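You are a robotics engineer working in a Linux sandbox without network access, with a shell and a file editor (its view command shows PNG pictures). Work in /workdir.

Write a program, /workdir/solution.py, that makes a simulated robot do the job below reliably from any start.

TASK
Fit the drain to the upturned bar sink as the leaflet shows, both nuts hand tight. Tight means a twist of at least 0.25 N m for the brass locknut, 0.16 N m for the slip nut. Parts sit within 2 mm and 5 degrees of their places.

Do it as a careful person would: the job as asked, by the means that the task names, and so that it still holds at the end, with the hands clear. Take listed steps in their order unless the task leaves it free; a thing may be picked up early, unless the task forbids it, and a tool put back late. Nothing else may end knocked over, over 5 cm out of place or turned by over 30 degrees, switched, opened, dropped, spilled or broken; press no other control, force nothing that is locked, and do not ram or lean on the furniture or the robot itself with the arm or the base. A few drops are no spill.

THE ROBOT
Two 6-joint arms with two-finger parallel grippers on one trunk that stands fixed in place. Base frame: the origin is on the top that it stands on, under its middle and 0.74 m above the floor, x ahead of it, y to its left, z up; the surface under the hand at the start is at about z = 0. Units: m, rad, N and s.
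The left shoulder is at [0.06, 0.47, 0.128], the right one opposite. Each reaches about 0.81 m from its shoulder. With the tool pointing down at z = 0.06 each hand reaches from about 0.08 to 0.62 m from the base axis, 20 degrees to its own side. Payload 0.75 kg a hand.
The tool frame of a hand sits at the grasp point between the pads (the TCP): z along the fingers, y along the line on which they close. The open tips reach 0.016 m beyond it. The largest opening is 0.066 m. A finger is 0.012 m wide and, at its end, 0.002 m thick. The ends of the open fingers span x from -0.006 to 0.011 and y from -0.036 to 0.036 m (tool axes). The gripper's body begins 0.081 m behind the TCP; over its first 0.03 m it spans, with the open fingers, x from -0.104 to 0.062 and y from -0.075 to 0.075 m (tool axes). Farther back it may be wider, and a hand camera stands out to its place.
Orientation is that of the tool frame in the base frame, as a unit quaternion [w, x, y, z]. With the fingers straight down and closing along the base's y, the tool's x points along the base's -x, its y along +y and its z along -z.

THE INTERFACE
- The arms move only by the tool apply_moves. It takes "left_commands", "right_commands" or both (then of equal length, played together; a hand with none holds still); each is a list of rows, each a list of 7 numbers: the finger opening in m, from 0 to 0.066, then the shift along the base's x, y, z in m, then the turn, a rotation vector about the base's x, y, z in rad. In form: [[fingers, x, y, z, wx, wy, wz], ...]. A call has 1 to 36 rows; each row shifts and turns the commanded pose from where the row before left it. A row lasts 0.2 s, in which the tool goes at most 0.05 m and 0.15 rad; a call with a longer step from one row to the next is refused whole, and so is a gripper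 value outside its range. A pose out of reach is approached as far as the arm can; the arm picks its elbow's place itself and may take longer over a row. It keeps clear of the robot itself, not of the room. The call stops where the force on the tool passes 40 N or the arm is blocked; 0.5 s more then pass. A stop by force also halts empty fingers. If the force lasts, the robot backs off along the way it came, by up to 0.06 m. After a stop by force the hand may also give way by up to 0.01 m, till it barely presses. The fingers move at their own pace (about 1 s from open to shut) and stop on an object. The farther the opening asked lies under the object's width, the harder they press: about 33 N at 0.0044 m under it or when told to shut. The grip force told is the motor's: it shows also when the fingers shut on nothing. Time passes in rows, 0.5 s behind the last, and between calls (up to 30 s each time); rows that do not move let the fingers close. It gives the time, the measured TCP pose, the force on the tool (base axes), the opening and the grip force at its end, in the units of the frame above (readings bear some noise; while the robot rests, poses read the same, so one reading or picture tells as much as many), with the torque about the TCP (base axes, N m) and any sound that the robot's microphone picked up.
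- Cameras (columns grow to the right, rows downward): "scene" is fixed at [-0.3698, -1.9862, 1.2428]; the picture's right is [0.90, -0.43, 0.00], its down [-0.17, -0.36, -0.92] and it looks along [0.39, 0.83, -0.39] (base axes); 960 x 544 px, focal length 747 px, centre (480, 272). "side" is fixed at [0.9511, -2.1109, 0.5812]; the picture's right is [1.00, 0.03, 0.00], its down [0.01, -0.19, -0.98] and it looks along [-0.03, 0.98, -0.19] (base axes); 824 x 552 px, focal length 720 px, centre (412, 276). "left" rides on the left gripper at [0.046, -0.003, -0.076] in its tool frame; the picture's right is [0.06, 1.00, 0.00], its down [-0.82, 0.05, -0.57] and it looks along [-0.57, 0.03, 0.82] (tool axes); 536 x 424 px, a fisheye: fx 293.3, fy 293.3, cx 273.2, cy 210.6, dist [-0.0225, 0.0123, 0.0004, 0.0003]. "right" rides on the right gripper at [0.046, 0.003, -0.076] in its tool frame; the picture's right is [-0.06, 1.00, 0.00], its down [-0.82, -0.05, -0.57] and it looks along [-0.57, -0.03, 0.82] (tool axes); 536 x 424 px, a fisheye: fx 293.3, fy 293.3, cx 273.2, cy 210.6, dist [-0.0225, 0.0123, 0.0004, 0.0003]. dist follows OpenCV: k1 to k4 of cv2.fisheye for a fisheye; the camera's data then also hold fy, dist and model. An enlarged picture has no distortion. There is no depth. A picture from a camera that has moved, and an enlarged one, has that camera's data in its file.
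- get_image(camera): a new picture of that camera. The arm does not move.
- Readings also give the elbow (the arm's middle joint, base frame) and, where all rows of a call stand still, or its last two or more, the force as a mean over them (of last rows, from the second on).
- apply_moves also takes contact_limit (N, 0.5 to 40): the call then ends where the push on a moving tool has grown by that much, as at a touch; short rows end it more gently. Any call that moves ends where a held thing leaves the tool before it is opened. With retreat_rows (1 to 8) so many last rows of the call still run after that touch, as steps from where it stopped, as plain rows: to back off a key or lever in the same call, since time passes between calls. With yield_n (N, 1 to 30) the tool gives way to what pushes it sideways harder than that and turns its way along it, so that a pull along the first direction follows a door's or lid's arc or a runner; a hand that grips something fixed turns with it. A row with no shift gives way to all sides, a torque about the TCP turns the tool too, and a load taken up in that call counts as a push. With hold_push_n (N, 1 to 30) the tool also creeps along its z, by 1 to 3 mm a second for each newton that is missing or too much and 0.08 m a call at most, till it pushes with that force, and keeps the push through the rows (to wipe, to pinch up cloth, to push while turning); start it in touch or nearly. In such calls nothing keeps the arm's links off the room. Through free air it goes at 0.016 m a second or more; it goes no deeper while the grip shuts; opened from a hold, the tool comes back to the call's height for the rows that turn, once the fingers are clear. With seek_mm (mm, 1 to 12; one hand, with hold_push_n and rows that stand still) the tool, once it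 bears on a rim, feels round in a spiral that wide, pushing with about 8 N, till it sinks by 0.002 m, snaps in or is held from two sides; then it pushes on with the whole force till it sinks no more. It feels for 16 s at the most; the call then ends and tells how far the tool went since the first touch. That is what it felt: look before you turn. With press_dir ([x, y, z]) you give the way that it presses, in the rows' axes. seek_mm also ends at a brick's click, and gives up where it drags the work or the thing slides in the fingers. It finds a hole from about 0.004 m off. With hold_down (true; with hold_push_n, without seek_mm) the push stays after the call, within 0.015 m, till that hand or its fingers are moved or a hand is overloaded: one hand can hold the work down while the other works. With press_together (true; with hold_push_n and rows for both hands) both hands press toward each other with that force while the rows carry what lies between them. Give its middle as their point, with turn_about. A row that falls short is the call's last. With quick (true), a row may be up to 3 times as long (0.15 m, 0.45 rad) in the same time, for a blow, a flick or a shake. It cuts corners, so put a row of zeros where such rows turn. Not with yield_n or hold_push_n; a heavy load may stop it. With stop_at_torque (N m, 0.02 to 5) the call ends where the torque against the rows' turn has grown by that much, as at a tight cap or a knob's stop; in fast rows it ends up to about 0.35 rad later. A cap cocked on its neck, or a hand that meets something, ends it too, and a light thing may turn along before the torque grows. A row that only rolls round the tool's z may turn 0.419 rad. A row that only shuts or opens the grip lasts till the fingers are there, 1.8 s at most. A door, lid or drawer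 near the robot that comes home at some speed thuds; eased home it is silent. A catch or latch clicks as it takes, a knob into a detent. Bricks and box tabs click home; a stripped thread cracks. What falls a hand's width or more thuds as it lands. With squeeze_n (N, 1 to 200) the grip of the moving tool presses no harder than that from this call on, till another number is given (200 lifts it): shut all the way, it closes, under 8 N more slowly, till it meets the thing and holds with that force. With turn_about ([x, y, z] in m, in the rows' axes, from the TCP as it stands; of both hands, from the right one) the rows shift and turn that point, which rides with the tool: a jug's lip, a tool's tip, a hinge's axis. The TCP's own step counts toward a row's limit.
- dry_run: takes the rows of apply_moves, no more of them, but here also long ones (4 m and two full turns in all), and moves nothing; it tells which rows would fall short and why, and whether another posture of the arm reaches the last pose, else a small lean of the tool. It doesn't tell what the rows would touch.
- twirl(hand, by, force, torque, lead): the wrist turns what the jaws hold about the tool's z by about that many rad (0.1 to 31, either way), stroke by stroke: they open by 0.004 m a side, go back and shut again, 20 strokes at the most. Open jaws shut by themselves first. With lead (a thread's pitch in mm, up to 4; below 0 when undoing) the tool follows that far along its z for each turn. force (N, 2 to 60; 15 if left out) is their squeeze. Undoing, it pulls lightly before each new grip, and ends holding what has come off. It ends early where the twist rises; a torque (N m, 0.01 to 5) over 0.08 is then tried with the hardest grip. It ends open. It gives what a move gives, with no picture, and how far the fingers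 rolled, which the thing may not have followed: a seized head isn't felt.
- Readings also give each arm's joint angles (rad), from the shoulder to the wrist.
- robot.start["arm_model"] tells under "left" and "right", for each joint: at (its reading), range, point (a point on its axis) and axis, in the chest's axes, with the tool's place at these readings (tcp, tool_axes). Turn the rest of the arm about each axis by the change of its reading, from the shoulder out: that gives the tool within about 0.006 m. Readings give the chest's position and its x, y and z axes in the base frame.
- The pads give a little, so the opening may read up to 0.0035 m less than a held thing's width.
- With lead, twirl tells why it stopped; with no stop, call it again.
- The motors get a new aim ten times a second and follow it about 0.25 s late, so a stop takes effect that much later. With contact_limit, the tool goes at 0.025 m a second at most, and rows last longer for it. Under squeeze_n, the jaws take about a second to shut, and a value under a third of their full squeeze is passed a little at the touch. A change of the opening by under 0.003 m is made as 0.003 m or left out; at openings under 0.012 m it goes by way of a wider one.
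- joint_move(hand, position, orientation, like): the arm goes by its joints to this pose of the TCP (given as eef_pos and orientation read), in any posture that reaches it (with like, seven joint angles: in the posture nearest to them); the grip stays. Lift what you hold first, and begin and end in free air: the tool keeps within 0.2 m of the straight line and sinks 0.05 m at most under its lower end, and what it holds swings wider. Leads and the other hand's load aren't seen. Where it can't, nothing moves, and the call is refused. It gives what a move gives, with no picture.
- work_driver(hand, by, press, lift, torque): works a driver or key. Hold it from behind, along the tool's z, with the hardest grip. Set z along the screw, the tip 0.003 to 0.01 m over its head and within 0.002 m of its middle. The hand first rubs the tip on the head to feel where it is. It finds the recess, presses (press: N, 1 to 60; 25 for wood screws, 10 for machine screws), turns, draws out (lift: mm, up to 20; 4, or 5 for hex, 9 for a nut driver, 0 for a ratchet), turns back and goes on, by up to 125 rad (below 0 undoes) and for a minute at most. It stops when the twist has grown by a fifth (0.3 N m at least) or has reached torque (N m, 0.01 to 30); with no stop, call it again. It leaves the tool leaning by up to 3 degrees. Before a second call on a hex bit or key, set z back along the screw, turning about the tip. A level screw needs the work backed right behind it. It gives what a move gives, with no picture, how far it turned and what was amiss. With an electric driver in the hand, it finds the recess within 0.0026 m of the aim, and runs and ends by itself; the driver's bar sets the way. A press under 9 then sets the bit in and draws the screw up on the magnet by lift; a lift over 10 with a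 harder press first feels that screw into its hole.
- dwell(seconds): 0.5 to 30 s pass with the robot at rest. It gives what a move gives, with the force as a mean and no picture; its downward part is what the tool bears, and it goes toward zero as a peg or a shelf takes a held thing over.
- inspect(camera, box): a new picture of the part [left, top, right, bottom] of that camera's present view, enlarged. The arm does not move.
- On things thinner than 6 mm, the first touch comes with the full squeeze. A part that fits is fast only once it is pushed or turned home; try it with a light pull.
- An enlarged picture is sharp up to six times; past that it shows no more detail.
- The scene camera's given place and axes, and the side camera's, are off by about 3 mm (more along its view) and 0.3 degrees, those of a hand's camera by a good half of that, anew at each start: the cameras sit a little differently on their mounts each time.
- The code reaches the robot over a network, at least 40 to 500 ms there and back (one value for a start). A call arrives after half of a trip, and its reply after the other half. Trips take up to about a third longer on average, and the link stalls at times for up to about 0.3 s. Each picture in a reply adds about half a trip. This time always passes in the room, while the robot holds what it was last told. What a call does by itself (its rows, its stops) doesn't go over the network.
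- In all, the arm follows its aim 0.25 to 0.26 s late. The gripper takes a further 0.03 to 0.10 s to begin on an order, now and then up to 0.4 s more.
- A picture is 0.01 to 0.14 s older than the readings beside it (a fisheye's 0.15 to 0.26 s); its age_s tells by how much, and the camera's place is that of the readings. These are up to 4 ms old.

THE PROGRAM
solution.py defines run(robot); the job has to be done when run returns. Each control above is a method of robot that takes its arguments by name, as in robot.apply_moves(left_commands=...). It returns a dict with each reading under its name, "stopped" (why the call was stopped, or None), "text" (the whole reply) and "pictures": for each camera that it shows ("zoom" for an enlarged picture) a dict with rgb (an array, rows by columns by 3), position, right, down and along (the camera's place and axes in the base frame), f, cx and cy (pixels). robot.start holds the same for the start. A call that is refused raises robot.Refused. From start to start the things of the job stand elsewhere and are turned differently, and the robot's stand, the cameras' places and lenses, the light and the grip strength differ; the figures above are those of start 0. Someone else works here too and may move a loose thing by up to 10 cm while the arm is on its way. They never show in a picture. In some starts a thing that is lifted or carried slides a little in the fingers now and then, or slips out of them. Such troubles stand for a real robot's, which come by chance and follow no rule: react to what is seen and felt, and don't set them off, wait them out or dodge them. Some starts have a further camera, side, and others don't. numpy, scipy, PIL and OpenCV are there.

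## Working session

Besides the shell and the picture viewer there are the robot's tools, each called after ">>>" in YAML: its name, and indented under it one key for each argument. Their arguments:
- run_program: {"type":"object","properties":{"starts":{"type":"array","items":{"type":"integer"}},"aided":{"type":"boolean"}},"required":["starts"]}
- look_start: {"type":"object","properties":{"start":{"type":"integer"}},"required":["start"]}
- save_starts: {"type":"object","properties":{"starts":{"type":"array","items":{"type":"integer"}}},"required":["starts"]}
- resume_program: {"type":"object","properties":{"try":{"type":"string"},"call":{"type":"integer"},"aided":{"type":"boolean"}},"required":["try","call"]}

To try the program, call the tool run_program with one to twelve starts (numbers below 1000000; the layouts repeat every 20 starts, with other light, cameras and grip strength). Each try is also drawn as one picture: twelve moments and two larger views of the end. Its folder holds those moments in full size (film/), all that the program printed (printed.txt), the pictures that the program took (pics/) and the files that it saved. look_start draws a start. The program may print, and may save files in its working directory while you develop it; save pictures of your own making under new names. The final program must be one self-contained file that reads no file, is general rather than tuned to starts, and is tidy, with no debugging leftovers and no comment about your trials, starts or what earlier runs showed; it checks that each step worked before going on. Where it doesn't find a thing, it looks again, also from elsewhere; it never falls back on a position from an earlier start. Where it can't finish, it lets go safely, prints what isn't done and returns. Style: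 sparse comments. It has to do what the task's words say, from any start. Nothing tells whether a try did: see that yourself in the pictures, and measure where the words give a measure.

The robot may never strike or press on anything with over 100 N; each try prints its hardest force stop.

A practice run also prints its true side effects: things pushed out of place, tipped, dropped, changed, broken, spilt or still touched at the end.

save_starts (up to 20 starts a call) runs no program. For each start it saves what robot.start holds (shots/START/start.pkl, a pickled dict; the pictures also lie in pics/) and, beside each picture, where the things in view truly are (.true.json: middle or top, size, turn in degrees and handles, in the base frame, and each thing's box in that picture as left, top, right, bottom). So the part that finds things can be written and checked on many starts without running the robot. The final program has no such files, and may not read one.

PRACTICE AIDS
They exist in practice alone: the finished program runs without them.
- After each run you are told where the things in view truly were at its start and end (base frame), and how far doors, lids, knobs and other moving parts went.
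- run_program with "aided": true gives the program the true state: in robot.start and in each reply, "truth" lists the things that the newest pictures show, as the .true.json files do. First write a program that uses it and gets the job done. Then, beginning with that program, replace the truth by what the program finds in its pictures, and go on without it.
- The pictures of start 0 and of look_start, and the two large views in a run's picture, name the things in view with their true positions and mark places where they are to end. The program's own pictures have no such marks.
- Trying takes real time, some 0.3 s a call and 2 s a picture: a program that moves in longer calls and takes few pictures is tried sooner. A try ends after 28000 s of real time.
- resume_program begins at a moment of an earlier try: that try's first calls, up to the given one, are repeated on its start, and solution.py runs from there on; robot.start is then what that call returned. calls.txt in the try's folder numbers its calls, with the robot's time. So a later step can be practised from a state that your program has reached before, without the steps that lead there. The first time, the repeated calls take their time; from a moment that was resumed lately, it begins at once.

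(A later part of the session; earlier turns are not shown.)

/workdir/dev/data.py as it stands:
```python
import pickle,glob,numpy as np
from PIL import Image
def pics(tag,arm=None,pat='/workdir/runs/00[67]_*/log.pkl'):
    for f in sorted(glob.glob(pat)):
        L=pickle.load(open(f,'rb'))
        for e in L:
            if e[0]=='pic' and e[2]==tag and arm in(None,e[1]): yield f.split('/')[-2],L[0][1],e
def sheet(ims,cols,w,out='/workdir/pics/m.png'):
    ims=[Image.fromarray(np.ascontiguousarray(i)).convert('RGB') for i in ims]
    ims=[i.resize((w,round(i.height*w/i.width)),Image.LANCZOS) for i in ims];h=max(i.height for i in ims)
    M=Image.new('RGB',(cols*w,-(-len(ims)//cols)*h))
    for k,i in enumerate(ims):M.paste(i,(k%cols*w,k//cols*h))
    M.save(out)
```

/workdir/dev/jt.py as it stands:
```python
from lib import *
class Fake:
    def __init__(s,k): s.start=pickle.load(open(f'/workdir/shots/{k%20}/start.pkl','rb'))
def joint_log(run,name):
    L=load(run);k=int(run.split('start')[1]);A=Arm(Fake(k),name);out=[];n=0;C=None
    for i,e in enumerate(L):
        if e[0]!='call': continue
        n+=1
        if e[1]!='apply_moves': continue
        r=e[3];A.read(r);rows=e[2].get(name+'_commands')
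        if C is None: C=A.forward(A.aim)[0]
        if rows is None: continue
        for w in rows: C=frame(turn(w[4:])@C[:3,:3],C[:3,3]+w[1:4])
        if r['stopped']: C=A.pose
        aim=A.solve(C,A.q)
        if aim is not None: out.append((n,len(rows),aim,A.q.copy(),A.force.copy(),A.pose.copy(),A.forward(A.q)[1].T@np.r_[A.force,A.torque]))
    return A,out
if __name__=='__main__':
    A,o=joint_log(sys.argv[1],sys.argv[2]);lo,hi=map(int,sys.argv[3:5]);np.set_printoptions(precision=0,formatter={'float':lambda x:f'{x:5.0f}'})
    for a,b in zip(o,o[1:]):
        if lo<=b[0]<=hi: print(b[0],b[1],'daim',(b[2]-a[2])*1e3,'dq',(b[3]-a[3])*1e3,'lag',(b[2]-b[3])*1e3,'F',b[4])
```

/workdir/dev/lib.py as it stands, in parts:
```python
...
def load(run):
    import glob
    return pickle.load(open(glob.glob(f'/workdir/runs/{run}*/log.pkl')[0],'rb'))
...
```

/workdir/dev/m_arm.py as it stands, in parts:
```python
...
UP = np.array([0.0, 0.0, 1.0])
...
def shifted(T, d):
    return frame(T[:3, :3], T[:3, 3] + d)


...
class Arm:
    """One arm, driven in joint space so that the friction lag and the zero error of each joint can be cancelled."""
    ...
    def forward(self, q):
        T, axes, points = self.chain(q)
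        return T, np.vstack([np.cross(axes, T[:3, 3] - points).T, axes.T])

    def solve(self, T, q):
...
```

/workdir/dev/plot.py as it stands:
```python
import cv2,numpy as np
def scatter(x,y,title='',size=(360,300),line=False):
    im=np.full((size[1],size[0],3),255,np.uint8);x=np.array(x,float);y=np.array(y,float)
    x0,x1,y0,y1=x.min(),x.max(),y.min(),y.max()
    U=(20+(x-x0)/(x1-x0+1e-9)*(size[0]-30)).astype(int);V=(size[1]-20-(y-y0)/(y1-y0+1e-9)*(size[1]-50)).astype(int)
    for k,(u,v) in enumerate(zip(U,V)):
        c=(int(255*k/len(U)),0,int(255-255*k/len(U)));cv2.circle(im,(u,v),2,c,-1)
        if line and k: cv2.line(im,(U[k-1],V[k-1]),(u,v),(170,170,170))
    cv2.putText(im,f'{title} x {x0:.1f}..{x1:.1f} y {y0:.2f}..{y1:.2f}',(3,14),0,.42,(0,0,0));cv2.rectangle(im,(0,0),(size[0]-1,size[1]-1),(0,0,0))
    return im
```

>>> run_program:
  starts: [8,23]
  aided: true

```text
start 8: the program ran to its end; ended at 284 s after 231 calls; force stops 0; side effects: none; picture: runs/038_start8/film.png
truly, at the start (base frame, m): drain gasket middle [0.17, -0.113, 0.023], turned -92.0 degrees; friction washer middle [0.166, -0.209, 0.022], turned -92.0 degrees; flanged tailpiece middle [0.341, -0.169, 0.058], turned -92.0 degrees; brass locknut middle [0.37, -0.261, 0.015], turned -15.0 degrees; slip nut middle [0.37, -0.095, 0.022], turned 117.0 degrees; sink drain leaflet middle [0.522, -0.2, 0.133], turned -90.0 degrees; drain parts board middle [0.251, -0.165, 0.01], turned -92.0 degrees
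truly, at the end (base frame, m): drain gasket middle [0.17, -0.113, 0.023], turned -92.0 degrees; friction washer middle [0.166, -0.209, 0.022], turned -92.0 degrees; flanged tailpiece middle [0.341, -0.169, 0.058], turned -92.0 degrees; brass locknut middle [0.37, -0.261, 0.015], turned -15.0 degrees; slip nut middle [0.37, -0.095, 0.022], turned 117.0 degrees; upturned bar sink middle [0.252, 0.09, 0.076], turned -90.0 degrees; drain parts board middle [0.251, -0.165, 0.01], turned -92.0 degrees; sink drain leaflet middle [0.522, -0.2, 0.133], turned -90.0 degrees
real 169 cpu 1 pictures 2

start 23: the program ran to its end; ended at 271 s after 231 calls; force stops 0; side effects: none; picture: runs/038_start23/film.png
truly, at the start (base frame, m): drain gasket middle [0.194, -0.105, 0.023], turned -78.0 degrees; friction washer middle [0.213, -0.199, 0.022], turned -78.0 degrees; flanged tailpiece middle [0.373, -0.116, 0.058], turned -78.0 degrees; brass locknut middle [0.372, -0.044, 0.019], turned 84.0 degrees; slip nut middle [0.314, -0.216, 0.022], turned 168.0 degrees; drain parts board middle [0.285, -0.135, 0.01], turned -78.0 degrees; sink drain leaflet middle [0.546, -0.107, 0.133], turned -91.0 degrees; upturned bar sink middle [0.302, 0.14, 0.076], turned -90.0 degrees; screen panel middle [0.81, 0.37, 0.149], turned -90.0 degrees
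truly, at the end (base frame, m): drain gasket middle [0.194, -0.105, 0.023], turned -78.0 degrees; friction washer middle [0.213, -0.199, 0.022], turned -78.0 degrees; flanged tailpiece middle [0.373, -0.116, 0.058], turned -78.0 degrees; brass locknut middle [0.372, -0.044, 0.019], turned 84.0 degrees; slip nut middle [0.314, -0.216, 0.022], turned 168.0 degrees; upturned bar sink middle [0.302, 0.14, 0.076], turned -90.0 degrees; drain parts board middle [0.285, -0.135, 0.01], turned -78.0 degrees; sink drain leaflet middle [0.546, -0.107, 0.133], turned -91.0 degrees
real 162 cpu 1 pictures 2
```

```bash
cd /workdir/dev; cat > s3.py <<'EOF'
from lib import *
from plot import scatter
from jt import Fake
ims=[]
for k in (8,23):
    o=pickle.load(open(f'/workdir/runs/038_start{k}/stair.pkl','rb'))
    L=load(f'038_start{k}');C=[e for e in L if e[0]=='call'][-len(o):]
    P=np.array([c[3]['left_eef_pos'] for c in C])*1e3;Q=np.array([e[2] for e in o])*1e3
    cmd=np.cumsum([{'down1':-1,'up1':1,'down1b':-1}.get(e[0],0) for e in o])
    n=np.arange(len(o))
    for j in range(2): ims.append(scatter(n,P[:,j],f'{k} '+'xy'[j],size=(750,250),line=True))
    ims.append(scatter(n,P[:,2]-cmd,f'{k} z-cmd',size=(750,250),line=True))
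    ims.append(scatter(n,Q[:,0],f'{k} j1',size=(750,250),line=True))
sheet(ims,2,750)
EOF
python3 s3.py
```

```text
(no output)
```

View /workdir/pics/m.png

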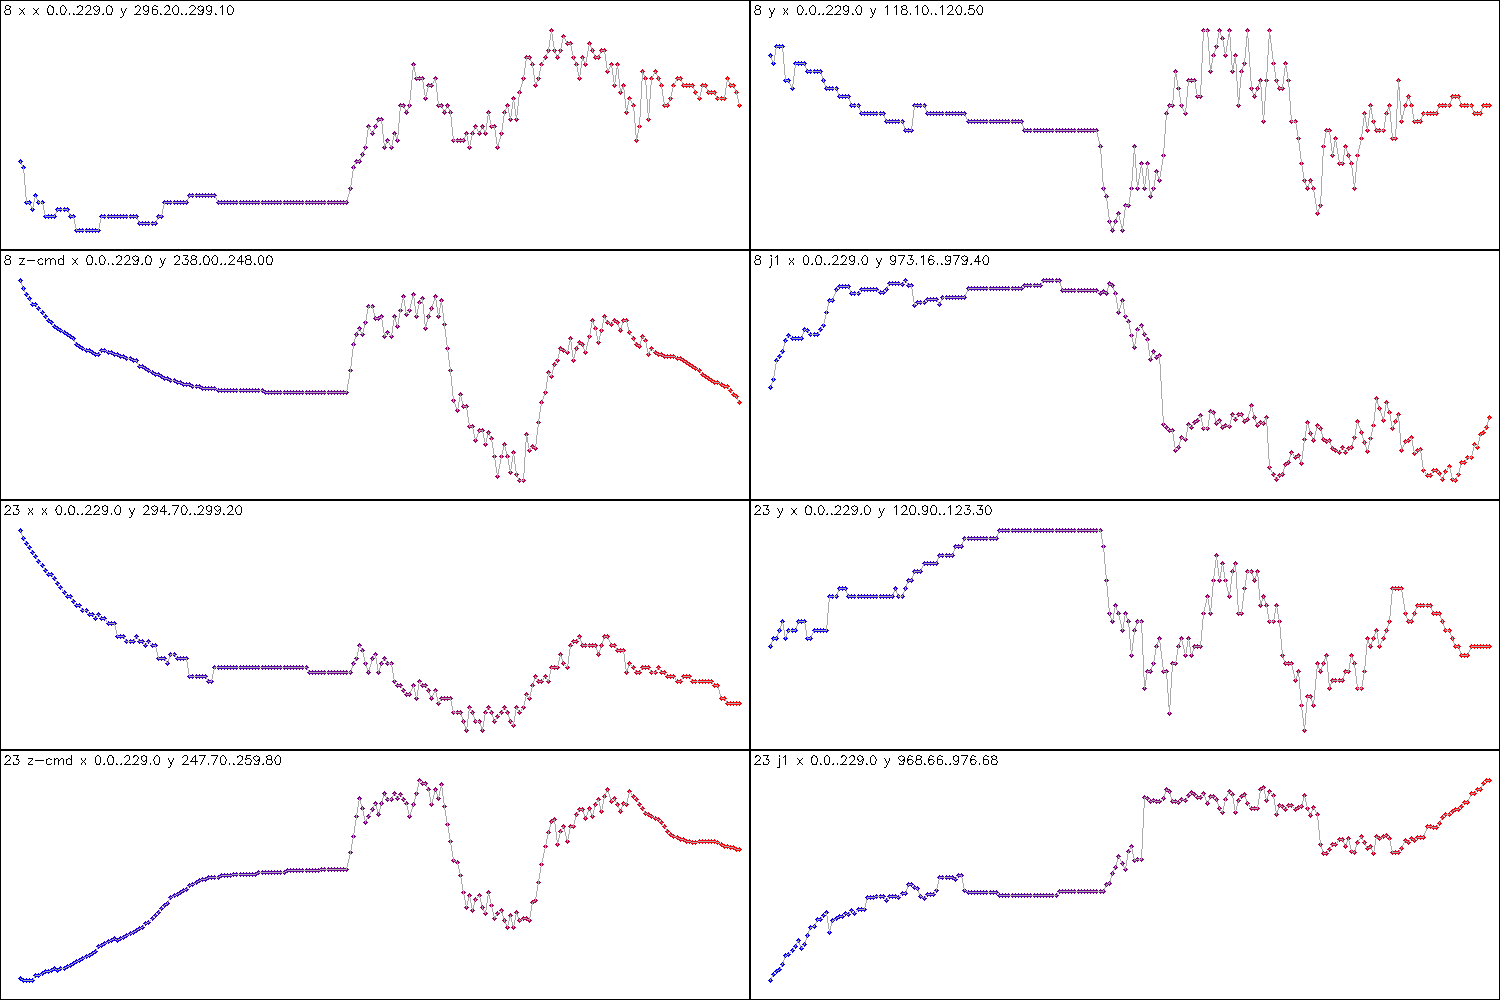

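```bash
cd /workdir/dev; cat > s4.py <<'EOF'
from lib import *
from jt import Fake
np.set_printoptions(precision=0,formatter={'float':lambda x:f'{x:5.1f}'})
for k in (8,):
    o=pickle.load(open(f'/workdir/runs/038_start{k}/stair.pkl','rb'))
    L=load(f'038_start{k}');C=[e for e in L if e[0]=='call'][-len(o):];A=Arm(Fake(k),'left')
    T=A.forward(o[0][1])[0];aim=o[0][1];q0=None
    for e,c in list(zip(o,C))[100:170]:
        T=shifted(T,UP*1e-3*{'down1':-1,'up1':1,'down1b':-1}.get(e[0],0));aim=A.solve(T,aim)
        qa=np.array(c[3]['left_joint angles'])[A.JOINTS]
        if q0 is None: q0=qa;a0=aim
        print(e[0][:4],(aim-a0)[[1,2,4]]*1e3,(qa-q0)*1e3,np.array(c[3]['left_eef_pos'])*1e3,c[3]['left_force'])
EOF
python3 s4.py
```

```text
tiny [  0.0   0.0   0.0] [  0.0   0.0   0.0   0.0   0.0   0.0] [296.6 119.3 242.4] [0.3, -0.4, 0.2]
tiny [  0.0   0.0   0.0] [  0.0   0.0   0.0   0.0   0.0   0.0] [296.6 119.3 242.4] [0.3, -0.6, -0.5]
tiny [  0.0   0.0   0.0] [  0.0   0.0   0.0   0.0   0.0   0.0] [296.6 119.3 242.4] [-0.1, 0.1, 0.2]
tiny [  0.0   0.0   0.0] [  0.0   0.0   0.0   0.0   0.0   0.0] [296.6 119.3 242.4] [-0.9, 0.0, 0.2]
tiny [  0.0   0.0   0.0] [  0.0   0.0   0.0   0.0   0.0   0.0] [296.6 119.3 242.4] [0.5, -0.3, 0.3]
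down [  0.1   3.2  -3.3] [  0.0   0.0   1.0   0.0  -1.0   0.0] [296.8 119.1 242.5] [0.8, -1.7, 1.9]
down [  0.2   6.4  -6.6] [  0.0   0.0   1.0   0.0  -7.0   0.0] [297.1 118.6 242.8] [0.4, -2.0, 3.0]
down [  0.4   9.6 -10.0] [  0.0   0.0   3.0   0.0 -10.0   0.0] [297.2 118.5 242.3] [0.2, -1.3, 3.8]
down [  0.5  12.7 -13.3] [  0.0   2.0   5.0   0.0 -12.0   0.0] [297.2 118.2 241.6] [0.1, -1.3, 3.0]
down [  0.7  15.9 -16.6] [  0.0   2.0  10.0   0.0 -17.0   0.0] [297.3 118.1 240.3] [-0.8, -2.0, 4.1]
down [  0.9  19.1 -19.9] [  0.0   2.0  10.0   0.0 -17.0   0.0] [297.4 118.2 239.9] [0.0, -1.2, 2.6]
down [  1.1  22.2 -23.2] [  0.0   2.0  12.0   0.0 -19.0   0.0] [297.7 118.3 239.7] [1.1, -1.3, 3.6]
down [  1.3  25.3 -26.6] [  0.0   2.0  15.0   0.0 -22.0   0.0] [297.6 118.1 238.7] [0.0, -1.5, 3.7]
down [  1.5  28.4 -29.9] [  0.0   2.0  19.0   0.0 -27.0   0.0] [297.7 118.4 237.1] [1.7, -1.4, 4.1]
down [  1.7  31.5 -33.2] [  0.0   2.0  24.0   0.0 -31.0   0.0] [297.8 118.4 236.1] [0.5, -0.8, 3.5]
down [  1.9  34.6 -36.5] [  0.0   2.0  26.0   0.0 -33.0  -2.0] [297.8 118.6 235.2] [1.0, -2.0, 3.0]
down [  2.1  37.7 -39.8] [ -2.0   2.0  31.0   0.0 -38.0  -2.0] [297.4 119.1 233.2] [1.0, -2.3, 3.2]
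down [  2.4  40.8 -43.2] [ -2.0   2.0  35.0   0.0 -41.0  -2.0] [297.5 118.6 232.4] [1.3, -1.3, 3.4]
down [  2.7  43.8 -46.5] [  0.0   2.0  38.0   0.0 -43.0  -2.0] [297.4 118.9 231.2] [0.8, -1.5, 3.0]
down [  2.9  46.9 -49.8] [ -2.0   2.0  38.0   0.0 -47.0  -2.0] [297.6 118.6 231.2] [0.6, -1.4, 2.9]
down [  3.2  49.9 -53.1] [ -2.0   2.0  43.0   0.0 -50.0  -2.0] [297.5 118.9 229.7] [-1.5, -0.3, 2.9]
down [  3.5  52.9 -56.4] [ -2.0   3.0  45.0   0.0 -55.0  -2.0] [298.0 118.5 229.5] [0.8, -1.5, 3.8]
down [  3.8  55.9 -59.7] [ -2.0   3.0  45.0   0.0 -55.0  -2.0] [298.0 118.6 229.2] [-0.8, -0.8, 3.1]
down [  4.1  58.9 -63.0] [ -2.0   3.0  52.0   0.0 -61.0  -2.0] [297.9 118.8 227.3] [0.3, -2.5, 3.8]
down [  4.4  61.9 -66.4] [ -2.0   3.0  54.0   0.0 -64.0  -2.0] [298.0 118.7 226.5] [0.8, -1.4, 3.8]
down [  4.8  64.9 -69.7] [ -3.0   3.0  54.0   2.0 -68.0  -5.0] [298.6 119.0 226.3] [0.2, -0.8, 4.0]
down [  5.1  67.9 -73.0] [ -3.0   3.0  61.0   2.0 -71.0  -5.0] [298.4 119.5 224.2] [0.6, 0.0, 3.4]
down [  5.5  70.8 -76.3] [ -3.0   3.0  61.0   2.0 -71.0  -5.0] [298.4 119.6 223.9] [-0.3, 0.4, 2.2]
down [  5.9  73.8 -79.6] [ -3.0   3.0  64.0   2.0 -75.0  -5.0] [298.4 119.6 223.1] [0.9, -1.8, 2.9]
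down [  6.2  76.7 -82.9] [ -5.0   3.0  71.0   2.0 -78.0  -5.0] [298.1 120.0 220.6] [1.4, -1.5, 3.2]
down [  6.6  79.6 -86.3] [ -5.0   3.0  73.0   2.0 -82.0  -5.0] [298.3 119.8 220.2] [0.7, -2.3, 3.9]
down [  7.0  82.5 -89.6] [ -5.0   3.0  76.0   2.0 -87.0  -5.0] [298.3 119.6 219.6] [0.8, -0.6, 3.2]
down [  7.4  85.5 -92.9] [ -5.0   5.0  78.0   2.0 -90.0  -5.0] [298.4 119.5 219.2] [0.7, -0.9, 2.1]
down [  7.9  88.3 -96.2] [ -3.0   5.0  83.0   2.0 -96.0  -5.0] [298.0 119.9 217.2] [1.2, -0.9, 4.4]
down [  8.3  91.2 -99.5] [ -3.0   5.0  83.0   2.0 -96.0  -5.0] [298.0 119.9 217.0] [-0.1, 0.0, 2.1]
up1 [  7.9  88.3 -96.2] [ -3.0   5.0  83.0   2.0 -96.0  -5.0] [297.9 119.9 216.8] [0.2, 0.6, 0.9]
up1 [  7.4  85.5 -92.9] [ -3.0   5.0  85.0   2.0 -96.0  -5.0] [298.0 119.7 216.6] [-0.1, 0.8, 1.6]
up1 [  7.0  82.5 -89.6] [ -3.0   5.0  85.0   2.0 -96.0  -5.0] [297.9 119.7 216.5] [-0.9, 2.4, -0.2]
up1 [  6.6  79.6 -86.3] [ -3.0   5.0  83.0   2.0 -90.0  -5.0] [297.5 120.5 216.0] [-3.2, 4.7, -2.9]
up1 [  6.2  76.7 -82.9] [ -3.0   5.0  82.0   2.0 -87.0  -5.0] [297.5 120.5 216.5] [-3.2, 4.6, -4.0]
up1 [  5.9  73.8 -79.6] [ -3.0   5.0  76.0   2.0 -82.0  -5.0] [297.5 120.0 218.3] [-4.0, 3.6, -3.5]
up1 [  5.5  70.8 -76.3] [ -3.0   5.0  73.0   2.0 -78.0  -5.0] [297.5 120.2 218.7] [-2.8, 5.2, -4.3]
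up1 [  5.1  67.9 -73.0] [ -3.0   5.0  69.0   2.0 -75.0  -5.0] [297.6 120.3 219.7] [-3.0, 4.9, -3.9]
up1 [  4.8  64.9 -69.7] [ -3.0   7.0  69.0   2.0 -71.0  -5.0] [297.4 120.5 219.7] [-1.8, 3.2, -3.4]
up1 [  4.4  61.9 -66.4] [ -3.0   7.0  66.0   2.0 -69.0  -5.0] [297.6 120.4 220.7] [-3.2, 4.3, -3.0]
up1 [  4.1  58.9 -63.0] [ -3.0   7.0  66.0   2.0 -68.0  -5.0] [297.7 120.2 221.0] [-2.1, 4.7, -3.1]
up1 [  3.8  55.9 -59.7] [ -3.0   7.0  59.0   2.0 -61.0  -5.0] [297.6 120.5 222.5] [-2.1, 4.4, -4.1]
up1 [  3.5  52.9 -56.4] [ -3.0   7.0  57.0   2.0 -61.0  -5.0] [297.7 120.0 223.5] [-2.7, 5.2, -4.5]
up1 [  3.2  49.9 -53.1] [ -3.0   7.0  56.0   2.0 -57.0  -5.0] [297.6 120.2 223.8] [-2.2, 3.8, -4.1]
up1 [  2.9  46.9 -49.8] [ -3.0   7.0  50.0   2.0 -54.0  -5.0] [297.9 119.6 225.4] [-2.1, 4.4, -3.7]
up1 [  2.7  43.8 -46.5] [ -3.0   7.0  47.0   2.0 -48.0  -5.0] [297.7 120.0 226.1] [-2.3, 4.6, -4.3]
up1 [  2.4  40.8 -43.2] [ -3.0   7.0  47.0   2.0 -47.0  -5.0] [297.7 120.1 226.2] [-2.6, 2.8, -3.5]
up1 [  2.1  37.7 -39.8] [ -3.0   7.0  45.0   2.0 -43.0  -5.0] [297.4 120.5 226.2] [-2.0, 3.1, -3.8]
up1 [  1.9  34.6 -36.5] [ -3.0   7.0  40.0   2.0 -40.0  -5.0] [297.6 119.8 228.2] [-2.5, 3.5, -4.7]
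up1 [  1.7  31.5 -33.2] [ -3.0   7.0  35.0   2.0 -36.0  -5.0] [297.9 119.7 229.8] [-3.1, 4.4, -4.5]
up1 [  1.5  28.4 -29.9] [ -3.0   7.0  33.0   2.0 -34.0  -5.0] [298.0 119.8 230.2] [-2.1, 2.8, -3.2]
up1 [  1.3  25.3 -26.6] [ -3.0   7.0  31.0   2.0 -31.0  -5.0] [297.8 119.9 230.4] [-1.3, 3.4, -2.4]
up1 [  1.1  22.2 -23.2] [ -3.0   7.0  26.0   2.0 -27.0  -5.0] [298.1 119.4 232.4] [-1.0, 2.3, -2.0]
up1 [  0.9  19.1 -19.9] [ -3.0   7.0  26.0   2.0 -24.0  -5.0] [297.8 119.9 232.3] [-2.3, 2.7, -4.9]
up1 [  0.7  15.9 -16.6] [ -5.0   7.0  22.0   2.0 -20.0  -7.0] [298.2 120.5 233.0] [-3.0, 2.1, -3.5]
up1 [  0.5  12.7 -13.3] [ -5.0   7.0  19.0   3.0 -17.0  -7.0] [298.4 120.1 234.0] [-2.6, 2.2, -4.9]
up1 [  0.4   9.6 -10.0] [ -5.0   7.0   8.0   3.0 -10.0  -7.0] [298.7 119.9 237.3] [-2.1, 2.8, -3.1]
up1 [  0.2   6.4  -6.6] [ -5.0   7.0   8.0   3.0 -10.0  -7.0] [298.7 119.8 237.5] [-1.5, 2.4, -3.3]
up1 [  0.1   3.2  -3.3] [ -5.0   7.0   5.0   3.0  -3.0  -7.0] [298.6 119.8 238.7] [-2.4, 4.1, -3.8]
up1 [ -0.0   0.0  -0.0] [ -5.0   7.0   1.0   3.0   0.0  -7.0] [298.3 120.1 239.6] [-2.8, 3.2, -4.8]
down [  0.1   3.2  -3.3] [ -5.0   7.0   1.0   3.0   0.0  -7.0] [298.4 119.9 239.9] [0.7, -0.4, -0.2]
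down [  0.2   6.4  -6.6] [ -5.0   7.0   1.0   3.0  -3.0  -7.0] [298.6 119.4 239.9] [1.0, -0.7, 1.0]
down [  0.4   9.6 -10.0] [ -5.0   7.0   3.0   3.0  -5.0  -7.0] [298.7 119.4 239.4] [2.3, -2.9, 2.7]
down [  0.5  12.7 -13.3] [ -5.0   7.0   3.0   3.0  -7.0  -7.0] [298.8 119.2 239.4] [1.4, -0.8, 2.1]
down [  0.7  15.9 -16.6] [ -5.0   7.0   8.0   3.0 -14.0  -7.0] [299.1 118.9 238.2] [2.4, -2.4, 3.2]
```

```bash
cd /workdir/dev; grep -l gasket e*.py; for r in 004 005 006 007 008 009 010 011 012 013 014; do for d in ../runs/${r}_*; do echo "== $d"; head -c 700 $d/printed.txt; done; done 2>/dev/null | cut -c1-220 | head -150
```

```text
e1.py
e10.py
e11.py
e12.py
e13.py
e14.py
e15.py
e16.py
e17.py
e2.py
e4.py
e5.py
e6.py
e7.py
e8.py
== ../runs/004_start9
left t 3.5 cmd [0.252 0.14  0.251] err mm [ 1.5  1.  -1.1] rot deg [-0.1565 -0.0422  0.3186] F [-4.7, 7.5, -5.5] None []
time_s: 3.5
left_eef_pos: [0.2535, 0.141, 0.2499]
left_orientation: [0.001, 0.496, 0.868, -0.001]
left_force: [-4.7, 7.5, -5.5]
left_wrist_torque: [-0.19, -0.21, 0.0]
left_gripper_width: 0.066
left_finger_force: 0.0
left_joint angles: [1.04, 0.077, 0.0, 1.405, 0.0, 1.658, 0.0]
left_elbow: [0.102, 0.3991, 0.423]
right_eef_pos: [0.327, -0.2606, 0.2578]
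right_orientation: [-0.005, 0.0, 1.0, -0.002]
right_force: [0.6, 0.7, -0.2]
right_wrist_torque: [0.01, 0.06, 0.01]
right_gripper_width: 0.066
right_finger_force: 0.0
right_joint angles: [0.663, -0.056, 0.0, 1.538, 0.003, 1.67,== ../runs/005_start13
left t 2.2 cmd [0.352 0.14  0.221] err mm [ 1.7 -1.1 -6.1] F [8.5, -9.7, 3.6] None
left t 69.5 cmd [0.352 0.14  0.181] err mm [-0.4  2.5  0.7] F [4.7, -6.0, 2.8] None
left t 71.0 cmd [0.352 0.14  0.271] err mm [-1.   3.8  4.4] F [-7.7, 7.8, -7.4] None
left t 74.5 cmd [0.352 0.14  0.211] err mm [ 1.   1.3 -0.9] F [7.2, -7.0, 3.7] None
left t 80.3 cmd [0.352 0.14  0.211] err mm [ 1.1  1.5 -5.9] F [4.2, -3.8, -0.7] None
left t 83.9 cmd [0.352 0.14  0.211] err mm [-1.8  3.4  4.5] F [-6.8, 8.2, -5.5] None
left t 84.8 cmd [0.352 0.14  0.211] err mm [-1.6  3.4  4.7] F [-7.8, 7.2, -4.5] None
left t 86.5 cmd [0.3387 0.155  0.181 ] err mm [ 2.5534  3.0218 -3.5   ] F [6.8, -7.9, 2.4] None
left t 88.1 c== ../runs/005_start9
left t 3.3 cmd [0.252 0.14  0.221] err mm [-0.5  4.1 -0.9] F [-4.5, 6.6, -3.0] None
left t 89.1 cmd [0.252 0.14  0.181] err mm [-0.4  0.4  3.6] F [1.5, -2.4, 2.8] None
left t 91.5 cmd [0.252 0.14  0.271] err mm [-1.   2.2 -0.5] F [-3.7, 6.6, -5.4] None
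left t 95.7 cmd [0.252 0.14  0.211] err mm [-1.2 -0.9  6.2] F [1.0, -1.2, 4.5] None
left t 102.2 cmd [0.252 0.14  0.211] err mm [-0.3  1.2  0.5] F [-4.4, 7.6, -4.5] None
left t 106.6 cmd [0.252 0.14  0.211] err mm [0.5 1.6 2.1] F [-1.4, 0.8, 0.5] None
left t 108.4 cmd [0.252 0.14  0.211] err mm [1.6 2.  1.8] F [-1.0, 3.5, -1.1] None
left t 110.8 cmd [0.2419 0.1573 0.181 ] err mm [ 2.7579  0.213  -5.    ] F [4.6, -6.6, 2.6] None
left t 113.2 cm== ../runs/006_start0
left [5.1 4.  1.4 1. ] ; right [2. 1.] ; left [5.4 4.8 2.1 0.6] ; left [3.5 1. ] ; left [15.4  5.   1.2  2.3] ; right [3.3 2.2 1.2] ; right [4.1 2.1 0.9] ; right [5.  2.4 2.5 1.2] ; right [4.6 1.5 0.7] ; right [4.8 2.4 2
left [1.7 1.8 0.9] ; right [2.3 0.9] ; left [2.1 1.5 0.6] ; left [1.8 1. ] ; left [5.3 3.6 3.3 2.4] ; right [3.2 3.5 1.5 2.1] ; right [5.7 1.6 3.4 1.4] ; right [2.4 2.1 0.8] ; right [4.5 2.5 1.5 1.4] ; right [2.6 0.9] ; 
left [3.9 2.1 1.4 1.8] ; right [1.8 2.1 2.3 1.8] ; left [1.7 1.7 0.8] ; left [2.4 1.8 2.3 1. ] ; left [9.5 4.3 1.9 2.6] ; right [2.7 2.4 1.8 1.5] ; right [3.  1.1] ; right [1.2] ; right [6.5 4.3 1.8 1.3] ; right [3.9 3.5
left [5.5 2.1 1. ] ; right [3.  1.3 3.7 2.8] ; left [4.1 1.3 1.1] ; left [1.3 1.3 2.  1.9] ; left [8.5 2.2 4.  2.9] ; right [6.1 2.5 2.3 1.3] ; right [3.1 1.4 1.7 1.7] ; right [1.2 1.7 1.7 1.7] ; right [3.8 1.9 0.9] ; ri
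left [4.8 2.9 3.5 2.3] ; right [2.9 0.8] ; left [4.7 1.3 1.8 3.6] ; left [3.2 1.1] ; left [10.4  3.1  2.2  2.2] ; right [5.8 3.9 2.4 1.3] ; right [4.1 2.7 1.5 1.3] ; right [2.3 4.8 1. ] ; right [4.6 1.5 1. ] ; right [5.5
left [5.5 2.5 0.6] ; right [1.3 1.1] ; left [5.9 3.  2.9 2.7] ; left [1.2 1.2] ; left [11.4  2.5  3.6  3.6] ; right [5.2 1.6 2.  2.5] ; right [5.7 1.5 2.1 1.1] ; right [2.7 3.7 2.1 2. ] ; right [5.2 2.2 0.8] ; right [1.1
left [6.4 2.6 1.6 2.4] ; right [4.  3.  2.8 2.4] ; left [3.5 1.5 3.6 2.5] ; left [1.] ; left [9.4 4.4 3.3 2.3] ; right [6.6 3.3 1.3 2.3] ; right [6.  2.9 2.  3.8] ; right [11.1  7.9  3.   2.1] ; right [11.   3.9  3.9  2.
left [3.  1.1] ; right [2.1 2.  1.2 0.9] ; left [2.1 1.5 1.7 1.1] ; left [1.9 2.  3.2 1.6] ; left [6.9 2.9 1.2] ; right [5.4 1.8 2.6 1.3] ; right [3.  1.6 1.3 2.4] ; right [4.3 2.1 1.7 2.4] ; right [7.1 6.4 1.9 5.1] ; ri
left [6.  2.3 1. ] ; right [2.3 1.3 1. ] ; left [6.1 0.9] ; left [2.  1.4 1.7 0.7] ; left [8.8 3.3 2.9 2.6] ; right [6.  1.8 1.3 0.9] ; right [5.8 1.7 2.7 2.9] ; right [3.2 2.6 0.5] ; right [4.1 1.6 1. ] ; right [3.5 2.4
left [5.3 2.3 1.7 0.7] ; right [2.8 1.4 1.3 1.7] ; left [3.9 3.6 2.8 1.4] ; left [2.1 1.3 1.5 0.8] ; left [9.3 3.8 2.8 2.3] ; right [7.1 1.4 2.1 1.3] ; right [4.9 1.6 2.6 1.6] ; right [ 9.9 10.   4.9  1.4] ; right [6.6 2
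== ../runs/008_start8
== ../runs/009_start7
zero mean [0.   0.14 0.  ] sd [0.12 0.09 0.16] q sd [0.3 0.5 1.1 0.3 1.  0.3]
zero5 mean [-0.04  0.1   0.15] sd [0.1  0.1  0.05] q sd [0.2 0.8 1.1 0.3 1.2 0.2]
pre mean [  0.4  -0.2 -16.9] sd [0. 0. 0.] q sd [0. 0. 0. 0. 0. 0.]
0.1 mean [0.03 0.02 0.05] sd [0.12 0.12 0.07] q sd [0.1 0.5 0.8 0.  1.5 0.9]
0.1x8 mean [ 0.    0.08 -0.52] sd [0.13 0.21 0.43] q sd [0.5 0.7 1.7 0.7 1.9 0.9]
1 mean [-0.06  0.03 -1.01] sd [0.2  0.19 0.54] q sd [0.4 1.1 2.5 0.5 2.  0.9]
1 dw mean [-0.01  0.07 -0.85] sd [0.14 0.4  0.77] q sd [0.3 1.  3.2 0.5 2.4 1. ]
1+00 mean [ 0.04 -0.01 -0.73] sd [0.28 0.29 0.61] q sd [0.4 0.7 2.1 0.9 1.1 0.6]
up mean [-1.2  1.7 57.1] sd [0. 0. 0.] q sd [0. 0. 0. 0. 0. 0.]
pre mean == ../runs/010_start7
[[0.77 0.69 1.76]
 [0.74 0.57 0.89]
 [0.6  0.55 0.73]
 [0.49 0.52 0.51]]
== ../runs/010_start8
[[1.04 0.88 1.08]
 [0.79 0.71 1.08]
 [0.61 0.56 0.92]
 [0.58 0.44 0.82]]
== ../runs/011_start0
True [-1.1 -1.3  1.5]
gasket
  aim [-1.3  3.8 55.1] [-2.6 -1.3 -0.1] 0.87
  aim [ 1.9 -3.  30.9] [ 0.2  0.8 -0.1] 0.86
  aim [-1.   0.5 15. ] [ 0.2 -0.3  0.1] 0.87
  down [ 0.7 -1.8  3. ]
  held [ 2.8  1.8 14.3] [2.8 5.7] 0.23 w 0.0407 f 1.8
  held [ 1.9  3.5 14.2] [2.6 4.8] 0.15 w 0.0216 f 0.0
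  held [ 3.4  2.5 15.1] [7.4 5.4] 0.18 w 0.0029 f 0.2
  held [ 2.9  2.9 15.9] [4.8 5.2] 0.15 w 0.0 f 26.4
  held [ 3.3  2.8 16. ] [5.  5.2] 0.01 w 0.0 f 26.1
  z 47.5 [-0.1  0.5  4.2]
  z 42.1 [0.1 1.4 4.3]
  z 38.2 [1.1 1.4 4.6]
  z 31.8 [ 1.2 -0.4  3.8]
  z 27.8 [ 1.7 -0.5  4.8]
  z 23.0 [ 1.1 -0.2  4.7]
  z 18.1 [0.8 0.9 4.4]
  z 15.9 [-0.9  0.9 24.3]
  z 16.0 [-0.5 -0.2  3.5]
  aim [-5.8 -1.1 51.9== ../runs/012_start0
True [-1.1 -1.3  1.5]
Traceback (most recent call last):
  File "solution.py", line 615, in run
    S = top_of('sink'); yawS = R.bearing(S[:3, 3])
  File "solution.py", line 562, in top_of
    t = TRUTH[name]; c = np.array(t['centre']); c[2] += t['size'][2] / 2
        ~~~~~^^^^^^
KeyError: 'sink'
== ../runs/012_start13
True [-0.1  0.3 -1.1]
lean 45.836623610465864
gasket
  aim [ -3.3   3.7 -60.9] [ 3.7  2.5 -0.2] 0.74
  aim [ -0.4   0.  -28.7] [0.4 0.5 0. ] 0.58
  aim [  0.9  -1.3 -11.9] [-0.6  0.8  0.2] 0.61
  down [-0.9  1.5 -6.6] [-0.5 -0.3  2.6]
  down [-0.2  0.9 -1.2] [-1.5 -7.5  3.4]
  down [ 1.3 -1.4  0.4] [-0.1 -7.3  2.1]
  held [ 0.9 -0.4  9.4] [-46.6   0.4] 0.52 w 0.057 f 0.3
  held [ 3.8  0.  12.3] [-46.3   0.1] 0.59 w 0.0574 f 0.2
  held [ 2.4 -0.7 12.2] [-51.3  -0.2] 0.18 w 0.057 f 0.1
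  sink [348.6 142.1 154.3] [ 2.2  3.2 -2.8] 0.6662098169326782
  rel [ 6.4  5.3 36.7] [0.3 6.1] 0.23 0.64 H [ 2.6  0.  12.4] S [348.3 141.2 155.1] [3.9 7.  3.5]
  rel [-2.5  2.3  2.7] [-0.3  4. ] 0.31 0.73 H [ 4== ../runs/013_start0
Traceback (most recent call last):
  File "solution.py", line 556, in run
    try: job(Spy(robot))
         ~~~^^^^^^^^^^^^
  File "solution.py", line 623, in job
    S = top_of('sink'); yawS = R.bearing(S[:3, 3])
  File "solution.py", line 549, in top_of
    t = TRUTH[name]; c = np.array(t['centre']); c[2] += t['size'][2] / 2
        ~~~~~^^^^^^
KeyError: 'sink'
== ../runs/013_start13
lean 45.836623610465864
gasket
  aim [  8.2   4.7 -41.7] [ 0.8  0.9 -0.9] 0.65
  aim [  1.8   2.  -21.6] [ 0.1 -0.3  0.3] 0.65
  aim [ -0.2   0.5 -11.1] [-0.7 -0.2 -0.1] 0.57
  down 3 [0.5 0.2 1.8] [-2.1 -1.9  2.9]
  held [ 1.5 26.5  8.7] [-45.7   0.3] 0.47 w 0.0061 f 13.8
  held [ 2.  26.3  7.5] [-45.3   0.5] 0.58 w 0.0061 f 14.0
  sink [350.1 142.  156.3] [ 2.1  3.2 -2.8] 0.69
  rel [-0.3  2.8 27.4] [0.1 0.3] 0.52 0.68 H [ 2.2 26.2  8. ] S [350.6 142.  156.9] [-5.5 -7.9  0. ]
  rel [-0.8  2.1 11.5] [0.6 0.8] 0.53 0.68 H [ 2.1 26.   7.9] S [351.8 140.3 156.5] [ 8.4 15.9  3.8]
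  rel [-1.   1.6 11.3] [ 0.5 -0.3] 0.5 0.7 H [ 2.3 26.1  8.2] S [352.2 139.8 156.4] [ 8.9 14.9  3.8]
   nudge  rel [== ../runs/014_start13
['stopped', 'text', 'time_s', 'left_eef_pos', 'left_orientation', 'left_force', 'left_wrist_torque', 'left_gripper_width', 'left_finger_force', 'left_joint angles', 'left_elbow', 'right_eef_pos', 'right_orientation', 'ri
[([0.33, -0.077, 0.019], -89.0, 0)]
0.0623 0.2 [([0.33, -0.077, 0.019], -89.0, 0)]
0.0581 0.2 [([0.33, -0.077, 0.019], -89.0, 0)]
0.0551 0.0 [([0.33, -0.077, 0.019], -89.0, 0)]
```

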